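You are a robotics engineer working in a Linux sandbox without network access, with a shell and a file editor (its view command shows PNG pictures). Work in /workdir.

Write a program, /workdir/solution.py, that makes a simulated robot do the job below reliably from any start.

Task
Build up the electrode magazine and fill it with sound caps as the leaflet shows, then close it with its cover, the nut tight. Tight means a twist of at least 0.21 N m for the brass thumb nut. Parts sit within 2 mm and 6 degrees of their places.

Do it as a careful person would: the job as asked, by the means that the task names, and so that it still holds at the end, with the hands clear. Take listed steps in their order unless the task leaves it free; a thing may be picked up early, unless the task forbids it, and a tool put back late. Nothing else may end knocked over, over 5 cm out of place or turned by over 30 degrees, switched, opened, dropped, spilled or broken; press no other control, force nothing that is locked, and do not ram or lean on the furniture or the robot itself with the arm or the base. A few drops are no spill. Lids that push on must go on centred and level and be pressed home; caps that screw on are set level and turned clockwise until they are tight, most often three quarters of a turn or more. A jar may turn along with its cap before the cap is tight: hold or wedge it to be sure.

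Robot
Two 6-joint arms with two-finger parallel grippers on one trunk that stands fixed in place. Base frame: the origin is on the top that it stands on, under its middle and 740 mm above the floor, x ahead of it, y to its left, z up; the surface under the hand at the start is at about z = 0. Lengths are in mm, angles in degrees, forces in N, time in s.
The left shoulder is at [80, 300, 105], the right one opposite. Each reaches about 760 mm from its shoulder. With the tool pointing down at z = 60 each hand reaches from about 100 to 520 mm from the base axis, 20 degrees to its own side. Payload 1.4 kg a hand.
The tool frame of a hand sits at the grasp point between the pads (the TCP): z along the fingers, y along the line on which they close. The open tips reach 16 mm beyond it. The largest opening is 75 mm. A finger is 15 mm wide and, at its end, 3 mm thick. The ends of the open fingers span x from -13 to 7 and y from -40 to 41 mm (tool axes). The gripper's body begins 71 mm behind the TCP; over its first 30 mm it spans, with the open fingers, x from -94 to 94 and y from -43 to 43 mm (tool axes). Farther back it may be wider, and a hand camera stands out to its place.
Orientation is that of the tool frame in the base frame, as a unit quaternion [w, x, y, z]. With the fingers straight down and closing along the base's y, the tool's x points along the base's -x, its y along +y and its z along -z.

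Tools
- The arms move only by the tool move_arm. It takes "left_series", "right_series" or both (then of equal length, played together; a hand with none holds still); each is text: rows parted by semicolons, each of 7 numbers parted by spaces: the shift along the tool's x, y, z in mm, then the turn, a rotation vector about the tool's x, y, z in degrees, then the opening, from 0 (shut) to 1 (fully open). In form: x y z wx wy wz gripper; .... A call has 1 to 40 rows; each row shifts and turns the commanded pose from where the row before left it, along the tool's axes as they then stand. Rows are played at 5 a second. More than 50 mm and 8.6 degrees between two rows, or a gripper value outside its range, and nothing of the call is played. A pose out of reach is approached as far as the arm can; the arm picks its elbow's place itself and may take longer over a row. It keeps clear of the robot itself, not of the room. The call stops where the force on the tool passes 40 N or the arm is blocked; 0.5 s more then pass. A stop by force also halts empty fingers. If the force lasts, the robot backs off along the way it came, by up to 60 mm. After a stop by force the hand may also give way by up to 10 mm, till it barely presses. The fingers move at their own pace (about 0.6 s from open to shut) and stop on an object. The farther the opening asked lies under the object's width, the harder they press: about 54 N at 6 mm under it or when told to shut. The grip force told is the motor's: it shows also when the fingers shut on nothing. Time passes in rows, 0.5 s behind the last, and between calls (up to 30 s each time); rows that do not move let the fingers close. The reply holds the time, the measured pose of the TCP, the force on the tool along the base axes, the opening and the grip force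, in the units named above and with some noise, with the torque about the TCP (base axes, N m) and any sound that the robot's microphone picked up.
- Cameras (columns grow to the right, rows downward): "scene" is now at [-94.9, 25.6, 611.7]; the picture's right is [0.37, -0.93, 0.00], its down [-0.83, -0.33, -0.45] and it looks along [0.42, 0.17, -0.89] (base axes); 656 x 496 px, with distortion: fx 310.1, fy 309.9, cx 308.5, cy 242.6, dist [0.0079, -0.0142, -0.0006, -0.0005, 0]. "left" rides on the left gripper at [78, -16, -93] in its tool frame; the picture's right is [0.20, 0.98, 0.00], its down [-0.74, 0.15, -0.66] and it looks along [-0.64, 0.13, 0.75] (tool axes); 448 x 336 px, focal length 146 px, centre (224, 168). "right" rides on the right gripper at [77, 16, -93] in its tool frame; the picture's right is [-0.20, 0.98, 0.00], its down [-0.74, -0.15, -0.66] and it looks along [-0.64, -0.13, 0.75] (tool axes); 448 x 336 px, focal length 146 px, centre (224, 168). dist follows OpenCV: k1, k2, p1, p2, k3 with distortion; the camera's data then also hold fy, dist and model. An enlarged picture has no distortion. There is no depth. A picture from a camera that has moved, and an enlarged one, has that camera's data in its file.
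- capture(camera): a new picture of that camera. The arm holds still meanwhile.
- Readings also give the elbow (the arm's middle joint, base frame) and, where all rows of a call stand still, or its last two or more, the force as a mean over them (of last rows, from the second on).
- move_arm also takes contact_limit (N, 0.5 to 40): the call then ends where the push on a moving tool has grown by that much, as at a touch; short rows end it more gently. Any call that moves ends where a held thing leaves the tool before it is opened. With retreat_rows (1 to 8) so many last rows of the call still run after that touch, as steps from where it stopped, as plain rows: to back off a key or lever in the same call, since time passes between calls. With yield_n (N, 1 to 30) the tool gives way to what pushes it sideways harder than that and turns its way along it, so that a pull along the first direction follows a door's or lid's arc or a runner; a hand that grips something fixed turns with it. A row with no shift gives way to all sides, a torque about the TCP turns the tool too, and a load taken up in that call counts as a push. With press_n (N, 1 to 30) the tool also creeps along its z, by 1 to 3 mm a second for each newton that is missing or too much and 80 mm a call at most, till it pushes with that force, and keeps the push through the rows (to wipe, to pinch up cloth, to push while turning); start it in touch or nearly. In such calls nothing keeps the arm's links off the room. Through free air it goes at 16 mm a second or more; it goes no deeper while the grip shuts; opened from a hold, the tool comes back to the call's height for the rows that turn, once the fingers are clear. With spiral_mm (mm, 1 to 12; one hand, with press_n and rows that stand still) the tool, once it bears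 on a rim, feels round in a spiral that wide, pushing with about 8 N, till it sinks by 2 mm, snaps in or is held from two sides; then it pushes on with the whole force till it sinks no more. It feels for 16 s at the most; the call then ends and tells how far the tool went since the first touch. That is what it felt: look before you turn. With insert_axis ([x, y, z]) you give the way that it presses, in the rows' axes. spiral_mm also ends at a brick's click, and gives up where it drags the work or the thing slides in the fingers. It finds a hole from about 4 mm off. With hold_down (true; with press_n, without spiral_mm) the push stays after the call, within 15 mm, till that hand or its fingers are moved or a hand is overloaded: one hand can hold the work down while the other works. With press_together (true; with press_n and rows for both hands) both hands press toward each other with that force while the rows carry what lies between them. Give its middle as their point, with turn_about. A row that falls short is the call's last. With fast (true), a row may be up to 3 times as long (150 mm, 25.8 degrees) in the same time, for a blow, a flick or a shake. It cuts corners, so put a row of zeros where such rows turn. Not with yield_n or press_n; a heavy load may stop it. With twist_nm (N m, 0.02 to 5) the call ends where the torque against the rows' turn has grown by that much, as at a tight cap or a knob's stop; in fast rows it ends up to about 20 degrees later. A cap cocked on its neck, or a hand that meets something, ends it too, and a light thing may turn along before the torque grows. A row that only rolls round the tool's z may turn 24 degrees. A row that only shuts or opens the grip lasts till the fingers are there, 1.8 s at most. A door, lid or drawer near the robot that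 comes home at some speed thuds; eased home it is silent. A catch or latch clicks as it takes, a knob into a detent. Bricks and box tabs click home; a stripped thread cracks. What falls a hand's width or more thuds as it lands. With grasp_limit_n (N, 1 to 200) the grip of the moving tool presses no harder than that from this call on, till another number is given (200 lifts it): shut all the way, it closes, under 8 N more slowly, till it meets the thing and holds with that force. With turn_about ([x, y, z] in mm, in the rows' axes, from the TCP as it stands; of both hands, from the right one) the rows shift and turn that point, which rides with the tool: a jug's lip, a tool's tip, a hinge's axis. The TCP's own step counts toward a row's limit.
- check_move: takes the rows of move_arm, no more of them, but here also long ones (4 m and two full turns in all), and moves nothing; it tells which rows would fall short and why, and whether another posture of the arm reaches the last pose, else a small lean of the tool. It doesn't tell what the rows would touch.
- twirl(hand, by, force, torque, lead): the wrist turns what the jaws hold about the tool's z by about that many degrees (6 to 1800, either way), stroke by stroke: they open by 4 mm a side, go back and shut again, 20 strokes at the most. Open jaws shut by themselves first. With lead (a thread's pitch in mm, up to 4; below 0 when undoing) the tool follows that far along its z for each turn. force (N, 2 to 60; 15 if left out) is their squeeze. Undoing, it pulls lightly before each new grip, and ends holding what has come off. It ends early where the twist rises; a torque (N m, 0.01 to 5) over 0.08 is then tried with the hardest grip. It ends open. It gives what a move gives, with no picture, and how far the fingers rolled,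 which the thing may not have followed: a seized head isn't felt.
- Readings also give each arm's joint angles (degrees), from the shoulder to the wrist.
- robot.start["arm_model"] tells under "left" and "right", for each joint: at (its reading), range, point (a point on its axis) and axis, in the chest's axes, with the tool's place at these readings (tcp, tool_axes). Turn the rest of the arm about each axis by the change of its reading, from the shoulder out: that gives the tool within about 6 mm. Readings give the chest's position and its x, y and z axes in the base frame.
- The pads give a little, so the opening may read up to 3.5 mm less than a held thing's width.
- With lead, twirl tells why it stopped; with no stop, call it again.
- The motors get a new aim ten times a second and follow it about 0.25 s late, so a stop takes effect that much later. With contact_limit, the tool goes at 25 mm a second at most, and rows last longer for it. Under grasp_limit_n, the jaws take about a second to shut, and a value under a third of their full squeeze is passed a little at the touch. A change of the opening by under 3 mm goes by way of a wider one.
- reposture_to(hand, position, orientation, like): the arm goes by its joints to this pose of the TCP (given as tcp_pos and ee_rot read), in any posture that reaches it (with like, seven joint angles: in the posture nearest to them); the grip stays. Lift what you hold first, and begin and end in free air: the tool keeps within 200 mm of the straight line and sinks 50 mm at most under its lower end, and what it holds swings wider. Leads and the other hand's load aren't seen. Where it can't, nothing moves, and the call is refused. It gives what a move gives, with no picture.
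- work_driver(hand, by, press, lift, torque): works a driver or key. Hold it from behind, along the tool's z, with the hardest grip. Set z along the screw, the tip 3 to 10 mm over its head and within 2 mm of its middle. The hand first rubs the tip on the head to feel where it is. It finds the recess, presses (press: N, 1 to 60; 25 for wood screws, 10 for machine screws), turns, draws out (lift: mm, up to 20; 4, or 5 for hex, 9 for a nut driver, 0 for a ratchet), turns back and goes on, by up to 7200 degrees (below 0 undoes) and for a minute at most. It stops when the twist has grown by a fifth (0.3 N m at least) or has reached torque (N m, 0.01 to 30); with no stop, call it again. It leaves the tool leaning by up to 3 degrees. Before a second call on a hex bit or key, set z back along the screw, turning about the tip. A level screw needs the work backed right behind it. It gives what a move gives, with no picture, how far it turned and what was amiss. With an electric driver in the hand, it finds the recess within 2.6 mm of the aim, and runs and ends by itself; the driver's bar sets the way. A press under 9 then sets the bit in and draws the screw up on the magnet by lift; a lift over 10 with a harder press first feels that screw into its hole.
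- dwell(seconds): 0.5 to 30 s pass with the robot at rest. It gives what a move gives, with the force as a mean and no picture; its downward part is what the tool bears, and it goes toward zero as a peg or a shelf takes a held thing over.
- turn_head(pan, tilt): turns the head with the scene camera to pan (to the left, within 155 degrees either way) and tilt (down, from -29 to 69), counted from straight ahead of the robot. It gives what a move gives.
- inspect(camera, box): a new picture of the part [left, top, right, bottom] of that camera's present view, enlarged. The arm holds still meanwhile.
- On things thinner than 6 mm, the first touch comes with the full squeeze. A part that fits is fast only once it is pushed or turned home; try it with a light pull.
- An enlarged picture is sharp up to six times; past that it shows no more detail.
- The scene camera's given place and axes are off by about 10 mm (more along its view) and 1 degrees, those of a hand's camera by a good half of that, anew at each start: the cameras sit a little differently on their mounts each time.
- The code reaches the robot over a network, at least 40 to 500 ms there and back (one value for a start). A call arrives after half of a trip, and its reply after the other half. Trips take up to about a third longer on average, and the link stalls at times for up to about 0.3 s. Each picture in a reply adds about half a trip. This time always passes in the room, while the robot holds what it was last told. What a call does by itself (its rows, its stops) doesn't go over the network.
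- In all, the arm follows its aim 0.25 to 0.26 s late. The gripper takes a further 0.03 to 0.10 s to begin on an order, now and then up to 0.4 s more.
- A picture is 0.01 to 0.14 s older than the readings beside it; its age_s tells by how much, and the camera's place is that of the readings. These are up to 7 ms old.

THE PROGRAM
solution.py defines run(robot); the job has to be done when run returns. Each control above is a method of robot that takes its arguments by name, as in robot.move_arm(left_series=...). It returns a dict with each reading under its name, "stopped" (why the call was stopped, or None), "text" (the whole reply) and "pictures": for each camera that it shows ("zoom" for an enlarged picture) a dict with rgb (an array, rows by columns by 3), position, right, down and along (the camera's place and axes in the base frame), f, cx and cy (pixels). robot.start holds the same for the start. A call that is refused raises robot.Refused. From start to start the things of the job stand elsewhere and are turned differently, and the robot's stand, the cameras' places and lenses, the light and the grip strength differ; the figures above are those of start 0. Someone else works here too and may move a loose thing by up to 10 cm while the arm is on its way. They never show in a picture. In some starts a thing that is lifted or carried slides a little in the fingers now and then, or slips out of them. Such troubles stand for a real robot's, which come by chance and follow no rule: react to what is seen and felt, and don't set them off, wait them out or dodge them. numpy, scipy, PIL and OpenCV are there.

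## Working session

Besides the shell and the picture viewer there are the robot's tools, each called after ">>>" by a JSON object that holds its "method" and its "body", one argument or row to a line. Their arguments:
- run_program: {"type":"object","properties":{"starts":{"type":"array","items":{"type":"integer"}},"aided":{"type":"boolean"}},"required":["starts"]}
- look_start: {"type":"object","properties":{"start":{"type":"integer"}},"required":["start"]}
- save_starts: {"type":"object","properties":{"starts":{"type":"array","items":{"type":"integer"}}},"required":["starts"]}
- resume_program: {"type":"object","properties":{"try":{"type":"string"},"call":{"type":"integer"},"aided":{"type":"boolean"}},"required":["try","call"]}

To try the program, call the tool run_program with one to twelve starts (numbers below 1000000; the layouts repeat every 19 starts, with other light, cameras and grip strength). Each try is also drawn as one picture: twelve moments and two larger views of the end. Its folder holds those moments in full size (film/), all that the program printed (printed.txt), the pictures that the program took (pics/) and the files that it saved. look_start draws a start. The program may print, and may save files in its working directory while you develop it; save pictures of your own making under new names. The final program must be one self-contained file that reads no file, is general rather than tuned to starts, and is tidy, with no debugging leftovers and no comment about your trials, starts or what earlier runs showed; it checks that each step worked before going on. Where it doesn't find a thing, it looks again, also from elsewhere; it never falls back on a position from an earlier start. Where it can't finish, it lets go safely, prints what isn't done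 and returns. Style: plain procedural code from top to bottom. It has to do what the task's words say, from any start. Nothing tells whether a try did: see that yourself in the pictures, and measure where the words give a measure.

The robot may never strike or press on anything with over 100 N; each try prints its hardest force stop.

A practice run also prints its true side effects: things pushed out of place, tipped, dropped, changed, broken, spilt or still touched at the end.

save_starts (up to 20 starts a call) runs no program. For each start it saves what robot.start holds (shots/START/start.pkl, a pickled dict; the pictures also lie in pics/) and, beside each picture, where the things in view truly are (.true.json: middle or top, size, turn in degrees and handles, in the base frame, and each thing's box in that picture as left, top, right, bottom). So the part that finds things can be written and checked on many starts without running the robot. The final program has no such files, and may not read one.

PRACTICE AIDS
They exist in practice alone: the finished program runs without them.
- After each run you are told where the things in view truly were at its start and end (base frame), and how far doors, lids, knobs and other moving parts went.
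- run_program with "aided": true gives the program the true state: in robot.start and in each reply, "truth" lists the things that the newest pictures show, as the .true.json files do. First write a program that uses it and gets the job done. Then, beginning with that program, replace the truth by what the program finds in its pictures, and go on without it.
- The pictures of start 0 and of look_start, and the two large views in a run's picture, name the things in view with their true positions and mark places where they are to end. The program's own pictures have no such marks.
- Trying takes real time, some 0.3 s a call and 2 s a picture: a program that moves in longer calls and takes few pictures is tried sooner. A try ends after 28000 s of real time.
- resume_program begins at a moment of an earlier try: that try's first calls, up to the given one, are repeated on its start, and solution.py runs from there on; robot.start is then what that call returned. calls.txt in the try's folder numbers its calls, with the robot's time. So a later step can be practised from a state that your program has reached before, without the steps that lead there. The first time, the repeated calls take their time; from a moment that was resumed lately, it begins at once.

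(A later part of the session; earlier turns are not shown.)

```bash
cd /workdir && cat src/p4_filter.py src/p5_motion.py src/p6_room.py
```

```text
# ---------------------------------------------------------------------------------------------
# What is truly where: a Kalman filter over the errors of arms and cameras and the fixed places
# ---------------------------------------------------------------------------------------------

MOUNT = {"left": nudge([77.4, -16, -93.5, *DEG * np.array([-34.35, -27.94, 74.68])]),
         "right": nudge([77.4, 16, -93.5, *DEG * np.array([-29.5, -36.22, 96.82])])}
BACKLASH = DEG * np.array([0.12, 0.06, 0.02, 0.07, 0.11, 0.08])
POSE_UNITS = np.array([1, 1, 1, DEG, DEG, DEG])
ARM_ERRORS = {"base": POSE_UNITS * [15, 15, 10, 0.9, 0.9, 2], "zero": DEG * np.array([0.1, 1.8, 1.8, 3, 2, 1.8]),
              "sag": DEG * np.array([0.01, 0.06, 0.1, 0.3, 0.4, 0.01]),
              "wobble": DEG * np.array([0.08, 0.08, 0.1, 0.15, 0.12, 0.12]),
              "mount": POSE_UNITS * [3.5, 3.5, 3.5, 0.5, 0.5, 0.5]}
ERRORS = {"scene": POSE_UNITS * [8, 8, 14, 1, 1, 1], "head": POSE_UNITS * [0.7, 0.7, 0.7, 0.1, 0.1, 0.1],
          "view": POSE_UNITS * [0.1, 0.1, 0.1, 0.04, 0.04, 0.04], "housing": np.ones(6), "carrier": np.ones(6),
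          **{(hand, name): sigmas for hand in SIDE for name, sigmas in ARM_ERRORS.items()}}
SLOT = {name: slice(6 * index, 6 * index + 6) for index, name in enumerate(ERRORS)}


def forget(job, name, kept=0.0, spread=None):
    """Let one block of the filter fade back toward not being known."""
    slot = SLOT[name]
    job.errors[slot] *= kept
    job.doubt[slot] *= kept
    job.doubt[:, slot] *= kept
    job.doubt[slot, slot] += (1 - kept ** 2) * (np.diag(ERRORS[name] ** 2) if spread is None else spread)


def unsettle(job, hand):
    """After a look in vain, allow that the hand is farther from where it is thought to be."""
    forget(job, (hand, "wobble"), spread=np.diag((3 * ARM_ERRORS["wobble"]) ** 2))


def anchor(job, name):
    """Take a fixed thing's present pose as exact, so that all else is learnt relative to it."""
    slot = SLOT[name]
    job.doubt -= job.doubt[:, slot] @ np.linalg.solve(job.doubt[slot, slot] + 1e-10 * np.eye(6), job.doubt[slot])


def base_error(hand, errors):
    return shift(*SHOULDER[hand]) @ nudge(errors[SLOT[hand, "base"]]) @ shift(*-SHOULDER[hand])


def joint_errors(hand, errors, torques, play):
    return (errors[SLOT[hand, "zero"]] + errors[SLOT[hand, "sag"]] * torques + errors[SLOT[hand, "wobble"]]
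            - BACKLASH * play)


def true_tool(hand, errors, q, torques, play):
    return base_error(hand, errors) @ forward(hand, q + joint_errors(hand, errors, torques, play))


def tool_pose(job, hand):
    arm = job.arms[hand]
    return true_tool(hand, job.errors, arm.q, gravity_torques(hand, arm.q), arm.play)


def rough_joints(job, hand, poses):
    """Joint readings for one or many true tool poses, good to a few millimetres."""
    q = inverse(hand, np.linalg.inv(base_error(hand, job.errors)) @ poses)
    return q - joint_errors(hand, job.errors, np.array([0, 9, 5.5, 0.7, 0, 0]), 0)


def exact_joints(job, hand, pose):
    """Joint readings at which the tool truly has this pose, coming from where the arm is."""
    arm = job.arms[hand]
    q = inverse(hand, np.linalg.inv(base_error(hand, job.errors)) @ pose)
    q = q - joint_errors(hand, job.errors, gravity_torques(hand, q), 0)
    return q + BACKLASH * np.clip((q - arm.q + BACKLASH * arm.play) / 1e-3, -1, 1)


def camera_mount(job, hand):
    return MOUNT[hand] @ nudge(job.errors[SLOT[hand, "mount"]])


def camera_pose(view, errors):
    if view.camera == "scene":
        pose = view.told @ nudge(errors[SLOT["scene"]] + errors[SLOT["head"]])
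    else:
        pose = (true_tool(view.camera, errors, view.q, view.torques, view.play) @ MOUNT[view.camera]
                @ nudge(errors[SLOT[view.camera, "mount"]]))
    return pose @ nudge(errors[SLOT["view"]])


def camera_slopes(job, view):
    """How the camera's pose changes with each error of the filter."""
    names = ["scene", "head"] if view.camera == "scene" else [(view.camera, name) for name in ARM_ERRORS]
    pose = camera_pose(view, job.errors)
    slopes = np.zeros((6, len(job.errors)))
    for name in names + ["view"]:
        for index in range(SLOT[name].start, SLOT[name].stop):
            errors = job.errors.copy()
            errors[index] += 1e-5
            slopes[:, index] = step_between(pose, camera_pose(view, errors)) / 1e-5
    return slopes


def adjoint(pose):
    """Turns a small step in the frame of pose into the same step in the frame outside."""
    rotation = pose[:3, :3]
    return np.block([[rotation, np.cross(pose[:3, 3], rotation.T).T], [np.zeros((3, 3)), rotation]])


def spread_about(pose, pivot, sigmas):
    """Covariance in the frame of pose, from sigmas in mm and degrees along the axes of pivot."""
    change = adjoint(np.linalg.inv(pose) @ pivot)
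    return change @ np.diag((POSE_UNITS * sigmas) ** 2) @ change.T


def correct(job, slopes, spread, fit):
    """Take a fit into the filter. Its prior had the covariance spread, with these slopes."""
    gain = job.doubt @ slopes.T @ np.linalg.inv(spread)
    job.errors += gain @ step_between(fit.prior, fit.pose)
    job.doubt -= gain @ (spread - fit.spread) @ gain.T
    job.doubt = (job.doubt + job.doubt.T) / 2
    for name in job.fixed:
        job.fixed[name] = job.fixed[name] @ nudge(job.errors[SLOT[name]])
        job.errors[SLOT[name]] = 0


def find(job, view, kind, guesses, least=0.5, accept=None, outline=None, tries=3000):
    """Find a thing near one of the guesses, each a true pose and its covariance, and learn from it.

    Returns the fit, with the thing's true pose as found, or None. A thing that the filter keeps
    itself is looked for at its kept pose, and has no guesses.
    """
    to_camera = np.linalg.inv(camera_pose(view, job.errors))
    through_camera = camera_slopes(job, view)
    options = []
    for pose, spread, *bonus in guesses or [(job.fixed[kind], np.diag(1e-4 * POSE_UNITS ** 2))]:
        slopes = -adjoint(np.linalg.inv(to_camera @ pose)) @ through_camera
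        if not guesses:
            slopes[:, SLOT[kind]] = np.eye(6)
        options.append((to_camera @ pose, slopes @ job.doubt @ slopes.T + spread, sum(bonus), slopes))
    outline = outline or (lambda eye: outline_of(kind, eye))
    for fit in search(view, outline, [option[:3] for option in options], tries):
        if fit.support >= least and fit.surprise < 40 and (accept is None or accept(fit)):
            _, spread, _, slopes = next(option for option in options if option[0] is fit.prior)
            correct(job, slopes, spread, fit)
            fit.found = camera_pose(view, job.errors) @ fit.pose
            return fit
    return None


def find_fingers(job, hand):
    """Learn how a hand's camera sits from the outline of its open fingers."""
    outline = open_fingers_outline(job.arms[hand].opening)
    view = snap(job, hand, place(tool_pose(job, hand), outline[:, :3]), 10)
    prior = np.linalg.inv(camera_mount(job, hand))
    slopes = np.zeros((6, len(job.errors)))
    slopes[:, SLOT[hand, "mount"]] = -adjoint(np.linalg.inv(prior))
    spread = slopes @ job.doubt @ slopes.T + np.diag((POSE_UNITS * [0.2, 0.2, 0.2, 0.4, 0.4, 0.4]) ** 2)
    fits = search(view, lambda eye: outline, [(prior, spread, 0)])
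    if not fits or fits[0].support < 0.6:
        return False
    correct(job, slopes, spread, fits[0])
    return True


def snap(job, camera, points, margin=6, most=6.0):
    """An enlarged picture that just holds these true points."""
    forget(job, "view")
    lens = job.lenses[camera]
    pose = (job.head @ nudge(job.errors[SLOT["scene"]]) if camera == "scene"
            else tool_pose(job, camera) @ camera_mount(job, camera))
    spots = np.clip(pixels(lens, place(np.linalg.inv(pose), points)), 0, lens.size)
    low, high = spots.min(0) - margin, spots.max(0) + margin
    half = lens.size * np.clip(((high - low) / lens.size).max(), 1 / most, 1) / 2
    middle = np.clip((low + high) / 2, half, lens.size - half)
    box = np.round([*middle - half, *middle + half]).astype(int).tolist()
    view = make_view(job.robot.inspect(camera=camera, box=box)["pictures"]["zoom"], camera)
    if camera != "scene":
        arm = job.arms[camera]
        q = inverse(camera, shift(*-arm.camera_bias) @ view.told @ np.linalg.inv(MOUNT[camera]))
        if np.abs(q - arm.q).max() < 3 * DEG:
            note_joints(arm, q)
        view.q, view.torques, view.play = arm.q, gravity_torques(camera, arm.q), arm.play
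    return view


def hide_gripper(job, view):
    to_camera = np.linalg.inv(camera_mount(job, view.camera))
    hide(view, place(to_camera, BODY_HULL))
    for hull in FINGER_HULLS:
        for side in (-1, 1):
            hide(view, place(to_camera, finger_points(hull, job.arms[view.camera].opening, side)))


# ---------------------------------------------------------------------------------------------
# Moving the soft arms. Friction makes each joint stop short of its command, so the commands
# lead the wanted angles by an amount that is learnt for each joint and direction.
# ---------------------------------------------------------------------------------------------

FULL_OPENING = 75.0
JOINT_LEVERS = np.array([400, 400, 350, 240, 170, 90])
JOINT_STIFFNESS = np.array([80, 80, 80, 10, 10, 10])
MASS = {"copper": 0.03, "silver": 0.03, "red": 0.01, "nut": 0.08, "cover": 0.07, "carrier": 0.19}


def note_joints(arm, q):
    arm.play = np.clip(arm.play + (q - arm.q) / BACKLASH, -1, 1)
    arm.q = q


def note(job, reply):
    """Keep the readings of a reply."""
    for hand, arm in job.arms.items():
        note_joints(arm, read_joints(reply, hand))
        arm.opening, arm.posture = reply[hand + "_opening"], reply[hand + "_joint angles"]
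        arm.twist = -forward(hand, arm.q)[:3, 2] @ reply[hand + "_torque"]
    return reply


def friction_lead(hand, arm, q, way):
    """How far the commands must lead the joints that move this way; 0 rests a joint."""
    torque = gravity_torques(hand, q)[1]
    band = np.array([0.33, 0.5 + 0.085 * abs(torque), 1.0, 1.3, 1.15, 0.7])
    usual = DEG * (way * band + [0, -0.025 * torque, -0.2, -0.05, 0, 0])
    if arm.part is not None:
        usual -= gravity_torques(hand, q, [(5, FLANGE_TO_TCP + [0, 0, 15], MASS[arm.part.kind])]) / JOINT_STIFFNESS
    return usual + ((1 + way) * arm.extra_lead[0] + (1 - way) * arm.extra_lead[1]) / 2


def resync(job, hand):
    """Put the robot's commanded pose back on the arm: stops move it, and it drifts over many rows."""
    arm = job.arms[hand]
    arm.command = np.clip(arm.q, *JOINT_RANGE)
    pose = forward(hand, arm.command)
    x, y, z, w = Rotation.from_matrix(pose[:3, :3]).as_quat().tolist()
    try:
        note(job, job.robot.reposture_to(hand=hand, position=pose[:3, 3].tolist(), orientation=[w, x, y, z],
                                         like=list(arm.posture)))
        arm.lost = False
    except job.robot.Refused:
        arm.command, arm.lost = arm.q, True


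def rows_along(hand, commands, grip, stride):
    """Rows of move_arm that lead through these joint commands, at most stride mm each."""
    dense = np.vstack([np.linspace(a, b, 12, endpoint=False) for a, b in zip(commands, commands[1:])] + [commands[-1]])
    poses = forward(hand, dense)
    steps = step_between(poses[:-1], poses[1:])
    sizes = np.maximum(length(steps[:, :3]) / stride, length(steps[:, 3:]) / (min(8, 0.8 * stride) * DEG))
    travel = np.append(0, np.cumsum(sizes + 1e-9))
    marks = np.linspace(0, travel[-1], int(np.ceil(travel[-1])) + 1)
    poses = forward(hand, np.column_stack([np.interp(marks, travel, joint) for joint in dense.T]))
    return [" ".join(f"{value:.4f}" for value in (*step / POSE_UNITS, grip))
            for step in step_between(poses[:-1], poses[1:])]


def commands_for(hand, arm, path):
    """Commands that lead an arm through joint readings, two for each, and the way that its joints last move."""
    commands, reached, way = [arm.command], arm.q, np.zeros(6)
    for q in path:
        q = np.where(np.abs(q - reached) * JOINT_LEVERS > 0.35, q, reached)
        way = np.where(q == reached, way, np.sign(q - reached))
        lead = friction_lead(hand, arm, q, way)
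        commands += [np.clip(reached + lead, *JOINT_RANGE), np.clip(q + lead, *JOINT_RANGE)]
        reached = q
    return commands, way


def follow(job, hand, path, opening=None, stride=45.0, rest=1, learn=False, **limits):
    """Move through a list of joint readings. Returns False if the robot stopped the move."""
    arm = job.arms[hand]
    if arm.lost:
        resync(job, hand)
    if opening is not None:
        arm.grip = float(np.clip(opening / FULL_OPENING, 0, 1))
    (commands, way), readings = commands_for(hand, arm, path), np.array([arm.q] + path)
    rows = rows_along(hand, commands[:2], arm.grip, 45.0) + rows_along(hand, commands[1:], arm.grip, stride) if path else []
    rows += [f"0 0 0 0 0 0 {arm.grip:.4f}"] * rest
    forget(job, (hand, "wobble"), 0.95 * np.exp(-(np.abs(np.diff(readings, axis=0)) * JOINT_LEVERS).max(1).sum() / 200))
    for first in range(0, len(rows), 40):
        reply = note(job, job.robot.move_arm(**{hand + "_series": ";".join(rows[first:first + 40])}, **limits))
        if reply["stopped"] or "out of reach" in reply["text"]:
            arm.lost = True
            return not reply["stopped"] and np.abs(readings[-1] - arm.q).max() < 2.5 * DEG
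    arm.command = commands[-1]
    arm.lost |= np.abs(arm.command - arm.q).max() > 8 * DEG
    if len(path) > 1:
        arm.play = np.where(way == 0, arm.play, way)
    if learn:
        short = np.clip(readings[-1] - arm.q, -0.6 * DEG, 0.6 * DEG)
        arm.extra_lead = np.clip(arm.extra_lead + 0.4 * short * [way > 0, way < 0], -0.9 * DEG, 0.9 * DEG)
    return True


def is_allowed(job, hand, path, opening=None):
    """Whether the robot would go through these joint readings without meeting itself."""
    arm = job.arms[hand]
    if arm.lost:
        resync(job, hand)
    commands, _ = commands_for(hand, arm, path)
    q = np.vstack([arm.command] + [np.linspace(a, b, 40 // len(path)) for a, b in zip(commands[1::2], commands[2::2])])
    steps = step_between(forward(hand, q[:-1]), forward(hand, q[1:])) / POSE_UNITS
    grip = arm.grip if opening is None else opening / FULL_OPENING
    rows = [" ".join(f"{value:.3f}" for value in (*step, grip)) for step in steps]
    return "fall short" not in job.robot.check_move(**{hand + "_series": ";".join(rows)})["text"]


def small_turns(job, hand, point, target):
    """Turns of the shoulder and two wrist joints that bring a point of the tool to a target."""
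    arm = job.arms[hand]
    torques, q, play = gravity_torques(hand, arm.q), arm.q.copy(), arm.play.copy()
    play[1] = 1
    for _ in range(3):
        trials = q + 1e-4 * np.vstack([np.zeros(6), np.eye(6)[[1, 3, 4]]])
        spots = place(true_tool(hand, job.errors, trials, torques, play), [point])[:, 0]
        slopes = (spots[1:] - spots[0]).T / 1e-4
        q[[1, 3, 4]] += np.linalg.solve(slopes.T @ slopes + 15 ** 2 * np.eye(3), slopes.T @ (target - spots[0]))
    return q - arm.q, length(slopes[:2].T)


def aim(job, hand, point, target, tolerance, tries=4):
    """Turn the wrist until lowering the shoulder alone would carry a point of the tool to a target.

    The wrist stops far more evenly than the heavy joints do, if it always comes from the same side.
    Returns the miss that there was before.
    """
    arm, before = job.arms[hand], None
    for _ in range(tries):
        turns, levers = small_turns(job, hand, point, target)
        misses = np.abs(turns[[3, 4]]) * levers[1:]
        before = before or length(misses)
        if not tolerance < length(misses) < 7:
            break
        moving = np.zeros(6)
        moving[[3, 4]] = misses > 0.6 * tolerance
        goal = arm.q + moving * (turns + BACKLASH * (1 - arm.play))
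        back = goal - 0.9 * DEG * moving
        if np.any(back < arm.q - 0.3 * DEG):
            follow(job, hand, [np.where(back < arm.q - 0.3 * DEG, np.minimum(back, arm.q - 0.8 * DEG), arm.q)], rest=0)
        if not follow(job, hand, [np.where(moving > 0, goal, arm.q)], rest=3, learn=True):
            break
    return before


def lower(job, hand, point, height, tolerance=1.0):
    """Bring a point of the tool down to a height by the shoulder alone; returns how far above it stays."""
    arm = job.arms[hand]
    for attempt in range(4):
        spot = place(tool_pose(job, hand), [point])[0]
        if spot[2] < height + tolerance or attempt == 3:
            return spot[2] - height
        drop = min(spot[2] - height, 6 if attempt else 30) + attempt
        turn_by = drop / (length((spot - SHOULDER[hand])[:2]) - LINKS[1, 0])
        follow(job, hand, [arm.q + (turn_by + BACKLASH[1] * (1 - arm.play[1])) * np.eye(6)[1]], stride=5.0)


def new_arm(start, hand):
    q = read_joints(start, hand)
    bias = start["pictures"][hand]["position"] - (forward(hand, q) @ MOUNT[hand])[:3, 3]
    return SimpleNamespace(q=q, command=q, lost=True, play=np.zeros(6), extra_lead=np.zeros((2, 6)), grip=1.0,
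                           opening=start[hand + "_opening"], posture=start[hand + "_joint angles"], twist=0.0,
                           camera_bias=bias, known=False, parked=False, part=None, seen=None, looks=0, taken_at=None)


def new_job(robot):
    pictures = robot.start["pictures"]
    lenses = {camera: SimpleNamespace(focal=picture["f"], centre=np.array([picture["cx"], picture["cy"]]),
                                      size=np.array(picture["rgb"].shape[1::-1], float))
              for camera, picture in pictures.items()}
    sigmas = np.concatenate(list(ERRORS.values()))
    return SimpleNamespace(robot=robot, lenses=lenses, arms={hand: new_arm(robot.start, hand) for hand in SIDE},
                           errors=np.zeros(len(sigmas)), doubt=np.diag(sigmas ** 2), fixed={},
                           pan=None, wides={}, ground=np.zeros(MAP_POINTS.shape[:2]), loose=[], seated=[],
                           failed_grasps=[], empty_spots=[], unseen=[], tight=False)


# ---------------------------------------------------------------------------------------------
# The room: a map of heights, and balls that stand for the arm
# ---------------------------------------------------------------------------------------------

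MAP_STEP, MAP_CORNER = 2.0, np.array([-240.0, -800.0])
MAP_POINTS = np.dstack([*(np.mgrid[:580, :800] * MAP_STEP + MAP_CORNER[:, None, None]), np.zeros((580, 800))])
TALL, TRAY_FLOOR, TRAY_RIM = 280.0, 4.0, 10.0
STEPS = {"copper": [(8, 22)], "silver": [(8, 22)], "red": [(9.5, 22)], "burnt": [(9, 22)], "nut": [(16, 18)],
         "cover": [(74, 3), (16, 16)], "carrier": [(71.5, 8), (18, 25)]}
FINGER_BALLS = np.array([(x, 2 * (z < -25) + radius, z, radius)
                         for z, radius, count in ((14.5, 1.5, 3), (10, 2, 4), (4, 2.6, 5), (-3, 3.2, 5), (-11, 4, 5),
                                                  (-21, 6, 5), (-34, 9, 4), (-50, 12, 4))
                         for x in np.linspace(-19 + 0.95 * z + 1.4 * radius, 7 - radius, count)])
BODY_BALLS = ([(x, y, -86, 25) for x in (-72, -44, -16) for y in (-36, 0, 36)]
              + [(-44, 0, -135, 42), (20, 0, -120, 18), (50, 0, -112, 14)] + [(-90, y, -65, 14) for y in (-25, 0, 25)])
FOLDED = DEG * np.array([0, -14, 102, 82, 0, 0])
PARKED = DEG * np.array([138, 24, 68, 76, 0, 0])


def cells(points):
    index = np.round((points[..., :2] - MAP_CORNER) / MAP_STEP).astype(int)
    return tuple(np.moveaxis(np.clip(index, 0, np.array(MAP_POINTS.shape[:2]) - 1), -1, 0))


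def patch(points, radius=0.0):
    """Mask of the map's cells within a radius of the hull of some points."""
    mask = np.zeros(MAP_POINTS.shape[:2], np.uint8)
    around = np.asarray(points, float)[:, None, :2] + circle(radius + 0.01, 0, 24)[:, :2]
    corners = (around.reshape(-1, 2) - MAP_CORNER)[:, ::-1] / MAP_STEP
    cv2.fillConvexPoly(mask, cv2.convexHull(np.round(8 * corners).astype(np.int32)), 1, shift=3)
    return mask > 0


def distance_to(mask):
    return MAP_STEP * np.minimum(cv2.distanceTransform((~mask).astype(np.uint8), cv2.DIST_L2, 5), 1e4)


def is_lying(pose):
    return np.abs(lean(pose) - np.pi / 2) < 50 * DEG


def middle(thing):
    return place(thing.pose, [STEPS[thing.kind][-1][1] / 2 * UP])[0]


def solids(job, without=None):
    """Everything known but the arms' links and the top's far side, as points, radius and height."""
    housing = job.fixed["housing"]
    shapes = [(place(housing, PLATE_CORNERS), 1, 13), ([housing[:3, 3]], 77, DISH_RIM),
              ([housing[:3, 3]], 6, SPINDLE_TOP), ([(0, 0)], 56, 22), ([(0, 0), (-45, 0)], 28, 700)]
    for shoulder in SHOULDER.values():
        shapes += [(shoulder + [(x, y, 0) for x in (-36, 36) for y in (-100, 100)], 4, 9), ([shoulder], 52, 150)]
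    for thing in job.loose + job.seated:
        if thing is not without and lean(thing.pose) > 40 * DEG:
            radius = STEPS[thing.kind][0][0]
            shapes.append((place(thing.pose, [5 * UP, 16 * UP]), radius + 1.5, max(22, 2 * radius)))
        elif thing is not without:
            shapes += [([thing.pose[:3, 3]], radius, round(thing.pose[2, 3] + top)) for radius, top in STEPS[thing.kind]]
    return shapes


def map_room(job, without=None):
    """For each of a few heights, the distance on the map to anything that is as high."""
    heights = job.ground.copy()
    for points, radius, height in solids(job, without):
        mask = patch(points, radius)
        heights[mask] = np.maximum(heights[mask], height)
    job.room = {level: distance_to(heights >= level) for level in np.unique(heights) if level > 0}


def hand_balls(hand, opening):
    """Centres and radii of balls that cover the hand, in the tool's frame."""
    fingers = [np.column_stack([finger_points(FINGER_BALLS[:, :3], opening, side), FINGER_BALLS[:, 3]])
               for side in (-1, 1)]
    return np.vstack([*fingers, BODY_BALLS, [*MOUNT[hand][:3, 3] + [3, 0, -3], 16]])


def link_balls(hand, q):
    """Centres of balls of about 48 mm radius that cover the upper arm, the forearm and the wrist."""
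    joints = np.stack([frame[..., :3, 3] for frame in link_frames(hand, q)[1:5]], -2)
    shares = np.linspace(0, 3, 16)[:, None] - np.arange(4)
    return np.maximum(1 - np.abs(shares), 0) @ joints


def clearance(job, centres, radii, steep=0.0):
    """The least gap between each set of balls and the things in the room. Gaps above them count 1 + steep times."""
    where, gaps = cells(centres), []
    for level, distances in job.room.items():
        above = np.maximum(centres[..., 2] - level, 0)
        gaps.append(np.hypot(distances[where], above + steep * np.maximum(above - radii, 0)))
    return (np.min(gaps, 0) - radii).min(-1)


def own_gap(hand, q, balls):
    """About how far balls on the tool stay from the room that the robot keeps free round its arms and mast."""
    frames = link_frames(hand, q)
    centres = place(frames[-1], balls[:, :3])
    upper = place(np.linalg.inv(frames[1]), centres)
    gaps = [np.hypot(length(upper[..., :2]), np.maximum(np.abs(upper[..., 2] - 132) - 132, 0)) - 46,
            length(centres[..., :2] + centres[..., 2:] * [0.2, 0]) - 38]
    for shoulder, height in ((SHOULDER[hand], 55), (SHOULDER[OTHER[hand]], 200)):
        gaps.append(np.hypot(length((centres - shoulder)[..., :2]), np.maximum(centres[..., 2] - height, 0)) - 66)
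    return (np.min(gaps, 0) - balls[:, 3]).min(-1)


def ground_gap(job, centres, radii):
    return (centres[..., 2] - radii - job.floor[cells(centres)]).min(-1)
```

```bash
cd /workdir && cat src/p7_survey.py
```

```text
# ---------------------------------------------------------------------------------------------
# Surveying the work top with the head camera
# ---------------------------------------------------------------------------------------------

TILE = 290.0
TILE_CENTRES = {hand: np.array([(x, side * y, 0.0) for y in (145, 435, 725) for x in (70, 360, 650)][:-1])
                for hand, side in SIDE.items()}
HUES = {"red": 0.06, "copper": 0.37, "nut": 0.63}  # where green lies between blue (0) and red (1)


def face(job, point):
    """Turn the head to the side of a point; returns a whole picture that it took from there."""
    pan = 35 if point[1] > 0 else -35
    if pan != job.pan:
        job.robot.turn_head(pan=pan, tilt=55)
        forget(job, "head")
    if pan not in job.wides:
        box = [0, 0, *job.lenses["scene"].size.astype(int).tolist()]
        job.wides[pan] = make_view(job.robot.inspect(camera="scene", box=box)["pictures"]["zoom"], "scene")
    job.pan, job.head = pan, job.wides[pan].told
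    return job.wides[pan]


def close_up(job, camera, points):
    if camera != "scene":
        return look(job, camera, points)
    face(job, np.mean(points, 0))
    return snap(job, camera, points)


def from_above(job, view, points):
    return sample(view.image, pixels(view, place(np.linalg.inv(camera_pose(view, job.errors)), points)))


def at_height(eye, points, height):
    """Where the rays from eye through points pass a height."""
    return eye + (points - eye) * (height - eye[2]) / (points[..., 2:] - eye[2])


def colour_at(view, pose, points):
    return np.median(sample(view.image, pixels(view, place(pose, points))), 0)


def on_the_top(pose, across, about):
    """Covariance of a thing that stands flat: so many mm across the top, so many degrees about z."""
    return spread_about(pose, shift(*pose[:3, 3]), [across, across, 0.2, 0.05, 0.05, about])


def guess_housing(job, view):
    """Pose, up to quarter turns, of the dark square plate with its bright dish."""
    bright = from_above(job, view, MAP_POINTS + 8 * UP).max(2)
    dark = np.clip(2.2 - 3 * bright / np.median(bright[170:420, 250:550]), 0, 1) * (bright > 0)
    around = np.dstack([*np.mgrid[-60:61, -60:61] * MAP_STEP, np.zeros((121, 121))])
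    guesses = []
    for yaw in DEG * np.arange(0, 90, 7.5):
        square = np.abs(place(turn(2, -yaw), around)).max(2)
        corners, dish, border = (part / part.sum() for part in (
            (square < 88) & (length(around) > 92), length(around) < 55, np.abs(square - 107) < 8))
        scores = cv2.filter2D(dark, -1, corners - dish - border)
        guesses.append((scores.max(), yaw, MAP_POINTS.reshape(-1, 3)[scores.argmax()]))
    _, yaw, centre = max(guesses, key=lambda guess: guess[0])
    return shift(*centre) @ turn(2, yaw)


def find_housing(job, wide):
    """Find the housing, or check the head camera against it once it is known."""
    def labelled(fit):
        red, green, blue = colour_at(view, fit.pose, segment((82, -50, 8), (82, 50, 8), 30)[:, :3])
        return min(red, green) > 1.4 * blue + 10

    guess = job.fixed["housing"] if job.fixed else guess_housing(job, wide)
    view = snap(job, "scene", place(guess, PLATE_CORNERS * 1.25))
    if job.fixed:
        return find(job, view, "housing", None, 0.4, labelled)
    for quarter in range(4):
        job.fixed["housing"] = guess @ turn(2, quarter * np.pi / 2)
        forget(job, "housing", spread=np.diag((POSE_UNITS * [25, 25, 0.01, 0.01, 0.01, 4]) ** 2))
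        if find(job, view, "housing", None, 0.5, labelled, tries=12000):
            return
    job.fixed.clear()


def robot_shadow(job, eye):
    """Mask of the map's cells that the robot hides from eye."""
    mask = patch([(0, 0), (-400, 260), (-400, -260)], 30) | patch([(0, 0)], 62)
    for hand, arm in job.arms.items():
        mask |= patch(SHOULDER[hand] + [(x, y, 0) for x in (-36, 36) for y in (-100, 100)], 8)
        hand_centres = place(tool_pose(job, hand), hand_balls(hand, arm.opening)[[0, 34, 35, 69, 70, 72, 79, -1], :3])
        for centre in np.vstack([link_balls(hand, arm.q), hand_centres]):
            ball = centre + 50 * np.vstack([circle(1, 0, 8)[:, :3], UP, -UP])
            mask |= patch(at_height(eye, np.minimum(ball, [np.inf, np.inf, eye[2] - 90]), 0))
    return mask


def largest_part(mask):
    labels, _ = ndimage.label(mask)
    return mask & (labels == np.argmax(np.append(0, np.bincount(labels.ravel())[1:])))


def opened(mask, radius):
    return distance_to(distance_to(~mask) > radius) <= radius


def map_ground(job, top, known, hidden):
    """From the top's picture: the tray, and all that is not plain top, which is taken to be tall."""
    job.top_colour = np.median(top[170:420, 200:600].reshape(-1, 3), 0)
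    ratio = cv2.GaussianBlur(top / job.top_colour, (0, 0), 0.8)
    bright = ratio.mean(2) + 1e-6
    tint = ratio / bright[..., None] - 1
    plain = (length(tint) < 0.09) & (np.abs(bright - 0.9) < 0.4) & (np.hypot(*np.gradient(bright)) < 0.028 * bright)
    blue = largest_part(opened((tint[..., 2] - tint[..., 0] > 0.45) & patch([(350, 0)], 620) & ~known, 8))
    job.floor, tray = np.zeros(plain.shape), np.zeros(plain.shape, bool)
    if blue.sum() > 2500:
        tray = patch(cv2.boxPoints(cv2.minAreaRect(MAP_POINTS[blue][:, :2].astype(np.float32))))
        job.floor[tray] = TRAY_FLOOR
    job.plain = largest_part(opened(plain, 7))
    free = job.plain | (distance_to(tray | known | hidden) < 8)
    tall = opened(~free, 26) | (~ndimage.binary_fill_holes(free) & opened(~free, 10)) | (hidden & (job.ground == TALL))
    rim = tray & (distance_to(~tray) < 7)
    job.ground, job.edges = np.where(tall, TALL, TRAY_RIM * rim), distance_to(rim | known)


def round_places(top, count):
    """Centres of the best circles of the carrier's and the cover's size in the top's picture."""
    view = make_view(dict(rgb=top, position=UP, right=[1, 0, 0], down=[0, 1, 0], along=UP, f=1, cx=0, cy=0), None)
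    x, y = np.mgrid[-42:43, -42:43] * MAP_STEP + 1e-6
    ring = np.exp(-(np.hypot(x, y) - 73.5) ** 2 / 8) / (x ** 2 + y ** 2)
    scores = sum(cv2.filter2D(view.field[..., k], -1, ring * part) for k, part in enumerate((y ** 2 - x ** 2, 2 * x * y)))
    peaks = (scores == ndimage.maximum_filter(scores, 31)) & (scores > 0.35 * (ring * (x ** 2 + y ** 2)).sum())
    return MAP_POINTS[peaks][np.argsort(-scores[peaks])[:count]]


def ring_colours(view, pose):
    return np.array([colour_at(view, pose, circle(11.2, centre, 12)[:, :3]) for centre in RING_CENTRES])


def find_carrier(job, view, centre, doubt):
    """The carrier lying flat near a place, turned so that its x axis points at the red ring."""
    def coloured(fit):
        colours = ring_colours(view, fit.pose)
        redness = np.log((colours[:, 0] + 5) / (colours[:, 2] + 5))
        fit.red = np.argmax(redness)
        blue = np.roll(redness, -fit.red) < np.median(redness) - 0.3
        return np.sum(blue != (np.array(RING_KINDS) == "silver")) <= 1

    poses = [shift(*centre) @ turn(2, yaw) for yaw in RING_ANGLES[1] * np.arange(3) / 3]
    fit = find(job, view, "carrier", [(pose, on_the_top(pose, doubt, 4)) for pose in poses], 0.4, coloured)
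    return fit and fit.found @ turn(2, RING_ANGLES[fit.red])


def new_thing(job, view, kind, pose, support):
    """A loose part. It is less sure where a hand has already looked for it in vain."""
    misses = sum(length((spot - pose[:3, 3])[:2]) < 14 for spot, missed in job.empty_spots if missed == kind)
    return SimpleNamespace(kind=kind, pose=pose, support=support - 0.15 * misses, misses=misses, ring=None, relays=0,
                           eye=camera_pose(view, job.errors)[:3, 3])


def find_discs(job, top, camera):
    """The carrier and the cover, as far as they lie on the top."""
    things = []
    for centre in round_places(top, 5):
        if length(centre - job.fixed["housing"][:3, 3]) < 120:
            continue
        colour = np.median(top[patch([centre], 45)], 0) / np.median(top[patch([centre], 110) & ~patch([centre], 80)], 0)
        kind = "carrier" if colour.mean() < 0.6 else "cover"
        if kind in [thing.kind for thing in things + job.seated]:
            continue
        view = close_up(job, camera, circle(95, centre, 12)[:, :3])
        if kind == "carrier":
            pose = find_carrier(job, view, centre, 7)
        else:
            fit = find(job, view, kind, [(shift(*centre), on_the_top(shift(*centre), 5, 0.01))], 0.5)
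            pose = fit and fit.found
        if pose is not None:
            things.append(new_thing(job, view, kind, pose, 1.0))
    return things


def resting_poses(job, kind, eye, point, doubt=3.0):
    """The ways in which a small part seen at a point may rest, with covariances: upright first."""
    floor, (radius, height) = job.floor[cells(point)], STEPS[kind][0]
    centre = shift(*at_height(eye, point, floor + height / 2))
    flat = [centre @ turn(0, flip) @ shift(z=-height / 2) for flip in (0, np.pi)]
    guesses = [(pose, on_the_top(pose, doubt, 0.01)) for pose in flat]
    propped = (-22, 22) if job.edges[cells(point)] < 14 else ()
    for pitch in DEG * np.array((0, *propped)):
        for yaw in DEG * np.arange(0, 360 * (kind != "burnt"), 30):
            centre = shift(*at_height(eye, point, floor + radius + 8 * abs(pitch))) @ turn(2, yaw)
            pose = centre @ turn(1, np.pi / 2 + pitch) @ shift(z=-height / 2)
            guesses.append((pose, spread_about(pose, centre, [doubt, doubt, 1, 0.01, 5, 10])))
    return guesses[:1] + guesses[2:] + guesses[1:2] * (kind == "nut")


def kind_by_colour(job, view, pose):
    """What the colour tells of a small part that has this pose before the camera."""
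    inside = np.vstack([circle(4.5, height * UP, 8)[:, :3] for height in (5, 8, 11, 14, 17)])
    colours = sample(view.image, pixels(view, place(pose, inside))) + 4
    red, green, blue = np.median(colours[np.argsort(colours[:, 2] / colours[:, 0])[:16]], 0)
    if blue < 0.62 * red:
        return min(HUES, key=lambda kind: abs((green - blue) / (red - blue) - HUES[kind]))
    dark = np.median(colours[:, 1]) < (0.5 if view.camera == "scene" else 0.3) * job.top_colour[1]
    return "burnt" if dark else "silver"


def find_resting(job, view, kind, eye, point, least, doubt=3.0, before=None):
    """Fit a small part seen from eye at a point. It rests upright, or as before, unless another way fits far better.

    An upturned nut is favoured still more, since its boss shows only faintly against its wheel.
    """
    def bonus(pose):
        usual = lean(pose) < DEG or (before is not None and pose[:3, 2] @ before[:3, 2] > 0.85)
        return 0.23 if lean(pose) > 179 * DEG else 0.1 * usual

    guesses = [(pose, spread, bonus(pose)) for pose, spread in resting_poses(job, kind, eye, point, doubt)]
    return find(job, view, kind, guesses, least, lambda fit: kind_by_colour(job, view, fit.pose) == kind,
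                tries=int(100 * doubt))


def likely_spots(job, view, centre):
    """Rows of a score and a point near centre where the edges look like a small part's outline."""
    camera = camera_pose(view, job.errors)
    to_camera = np.linalg.inv(camera)
    box = pixels(view, place(to_camera, circle(125, centre + 11 * UP, 16)[:, :3]))
    low, high = np.maximum(box.min(0), 0).astype(int), np.maximum(box.max(0), 0).astype(int)
    field = view.field[low[1]:high[1], low[0]:high[0]]
    if field.size < 2000:
        return np.zeros((0, 4))
    field, scores = cv2.GaussianBlur(field, (0, 0), 0.7), []
    for kind, count in (("copper", 7), ("silver", 1), ("nut", 7)):
        for pose, _ in resting_poses(job, kind, camera[:3, 3], centre + 11 * UP)[:count]:
            rows = outline_of(kind, place(np.linalg.inv(pose), [camera[:3, 3]])[0])
            spots, normals = projected(view, rows, to_camera @ pose)
            spots = np.round(spots - pixels(view, place(to_camera, [centre + 11 * UP]))).astype(int)
            half = np.abs(spots).max()
            kernel = np.zeros((2 * half + 1, 2 * half + 1, 2), np.float32)
            np.add.at(kernel, tuple(half + spots.T[::-1]), doubled(normals) / len(rows))
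            scores.append(sum(cv2.filter2D(field[..., k], -1, kernel[..., k], borderType=0) for k in (0, 1)))
    scores = np.max(scores, 0)
    down, across = np.nonzero((scores == ndimage.maximum_filter(scores, 15)) & (scores > 0.25))
    rays = np.column_stack([(np.column_stack([across, down]) + low - view.centre) / view.focal, np.ones(len(down))])
    points = at_height(camera[:3, 3], place(camera, rays), 11)
    return np.column_stack([scores[down, across], points])[np.abs(points - centre)[:, :2].max(1) < TILE / 4 + 4]


def wanted(job, kind):
    """How many parts of a kind are still to be put in."""
    return (*RING_KINDS, "carrier", "cover", "nut").count(kind) - [thing.kind for thing in job.seated].count(kind)


def find_small_parts(job, tiles):
    def taken(point):
        return any(length((point - middle(thing))[:2]) < STEPS[thing.kind][0][0] + 5 for thing in things)

    spots = [(*spot, view) for centre, view in tiles for corner in circle(TILE / 8 ** 0.5, centre, 4)[:, :3]
             if job.searchable[patch([corner], TILE / 3)].any() for spot in likely_spots(job, view, corner)]
    things, closer_looks = [], 0
    for score, *point, view in sorted(spots, key=lambda spot: -spot[0]):
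        point, camera = np.array(point), camera_pose(view, job.errors)
        kind = kind_by_colour(job, view, np.linalg.inv(camera) @ shift(*point - 11 * UP))
        missing = sum(thing.kind == kind and thing.support > 0.5 for thing in things) < wanted(job, kind)
        if not job.searchable[cells(point)] or taken(point) or (score < 0.4 and not missing):
            continue
        forget(job, "view")
        fit = find_resting(job, view, kind, camera[:3, 3], point, 0.2)
        if fit and fit.support < 0.55 and missing and closer_looks < 25:
            closer_looks += 1
            fit = find_resting(job, close_up(job, view.camera, [point]), kind, camera[:3, 3], point, 0.2)
        thing = fit and new_thing(job, view, kind, fit.found, fit.support)
        if thing and not taken(middle(thing)):
            things.append(thing)
    things.sort(key=lambda thing: -thing.support)
    return [thing for index, thing in enumerate(things) if thing.support + 0.15 * thing.misses > 0.38
            or sum(other.kind == thing.kind for other in things[:index]) < wanted(job, thing.kind)]


def top_picture(job, tiles):
    """The work top as if seen from straight above, pieced together from views of its tiles."""
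    top = np.zeros(MAP_POINTS.shape, np.float32)
    nearest = np.argmin([length(MAP_POINTS - centre) for centre, _ in tiles], 0)
    for index, (_, view) in enumerate(tiles):
        top[nearest == index] = from_above(job, view, MAP_POINTS[nearest == index])
    return top


def survey(job):
    """Map the work top and find the loose parts. Returns False if the housing is not found."""
    first, job.wides, tiles = not job.fixed, {}, []
    for centres in TILE_CENTRES.values():
        find_housing(job, face(job, centres[0]))
        tiles += [(centre, snap(job, "scene", circle(TILE * 0.83, centre, 4)[:, :3], 0)) for centre in centres]
    if not job.fixed:
        return False
    if first:
        anchor(job, "housing")
    forget(job, "head")
    top = top_picture(job, tiles)
    job.loose = find_discs(job, top, "scene")
    known = patch(place(job.fixed["housing"], PLATE_CORNERS), 2)
    for thing in job.loose:
        known |= patch([thing.pose[:3, 3]], 76)
    shadows = [robot_shadow(job, wide.told[:3, 3]) for wide in job.wides.values()]
    hidden = np.where(MAP_POINTS[..., 1] > 0, *shadows) | (top.max(2) == 0)
    map_ground(job, top, known, hidden)
    reachable = (distance_to(job.plain | (job.floor > 0)) < 28) & ~known
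    job.searchable = reachable & (distance_to(~hidden) < 8)
    job.loose += find_small_parts(job, tiles)
    job.searchable = reachable | hidden
    for thing in job.loose:
        job.ground[patch([middle(thing)], 30) & (job.ground == TALL) & (thing.support > 0.5)] = 0
    return True
```

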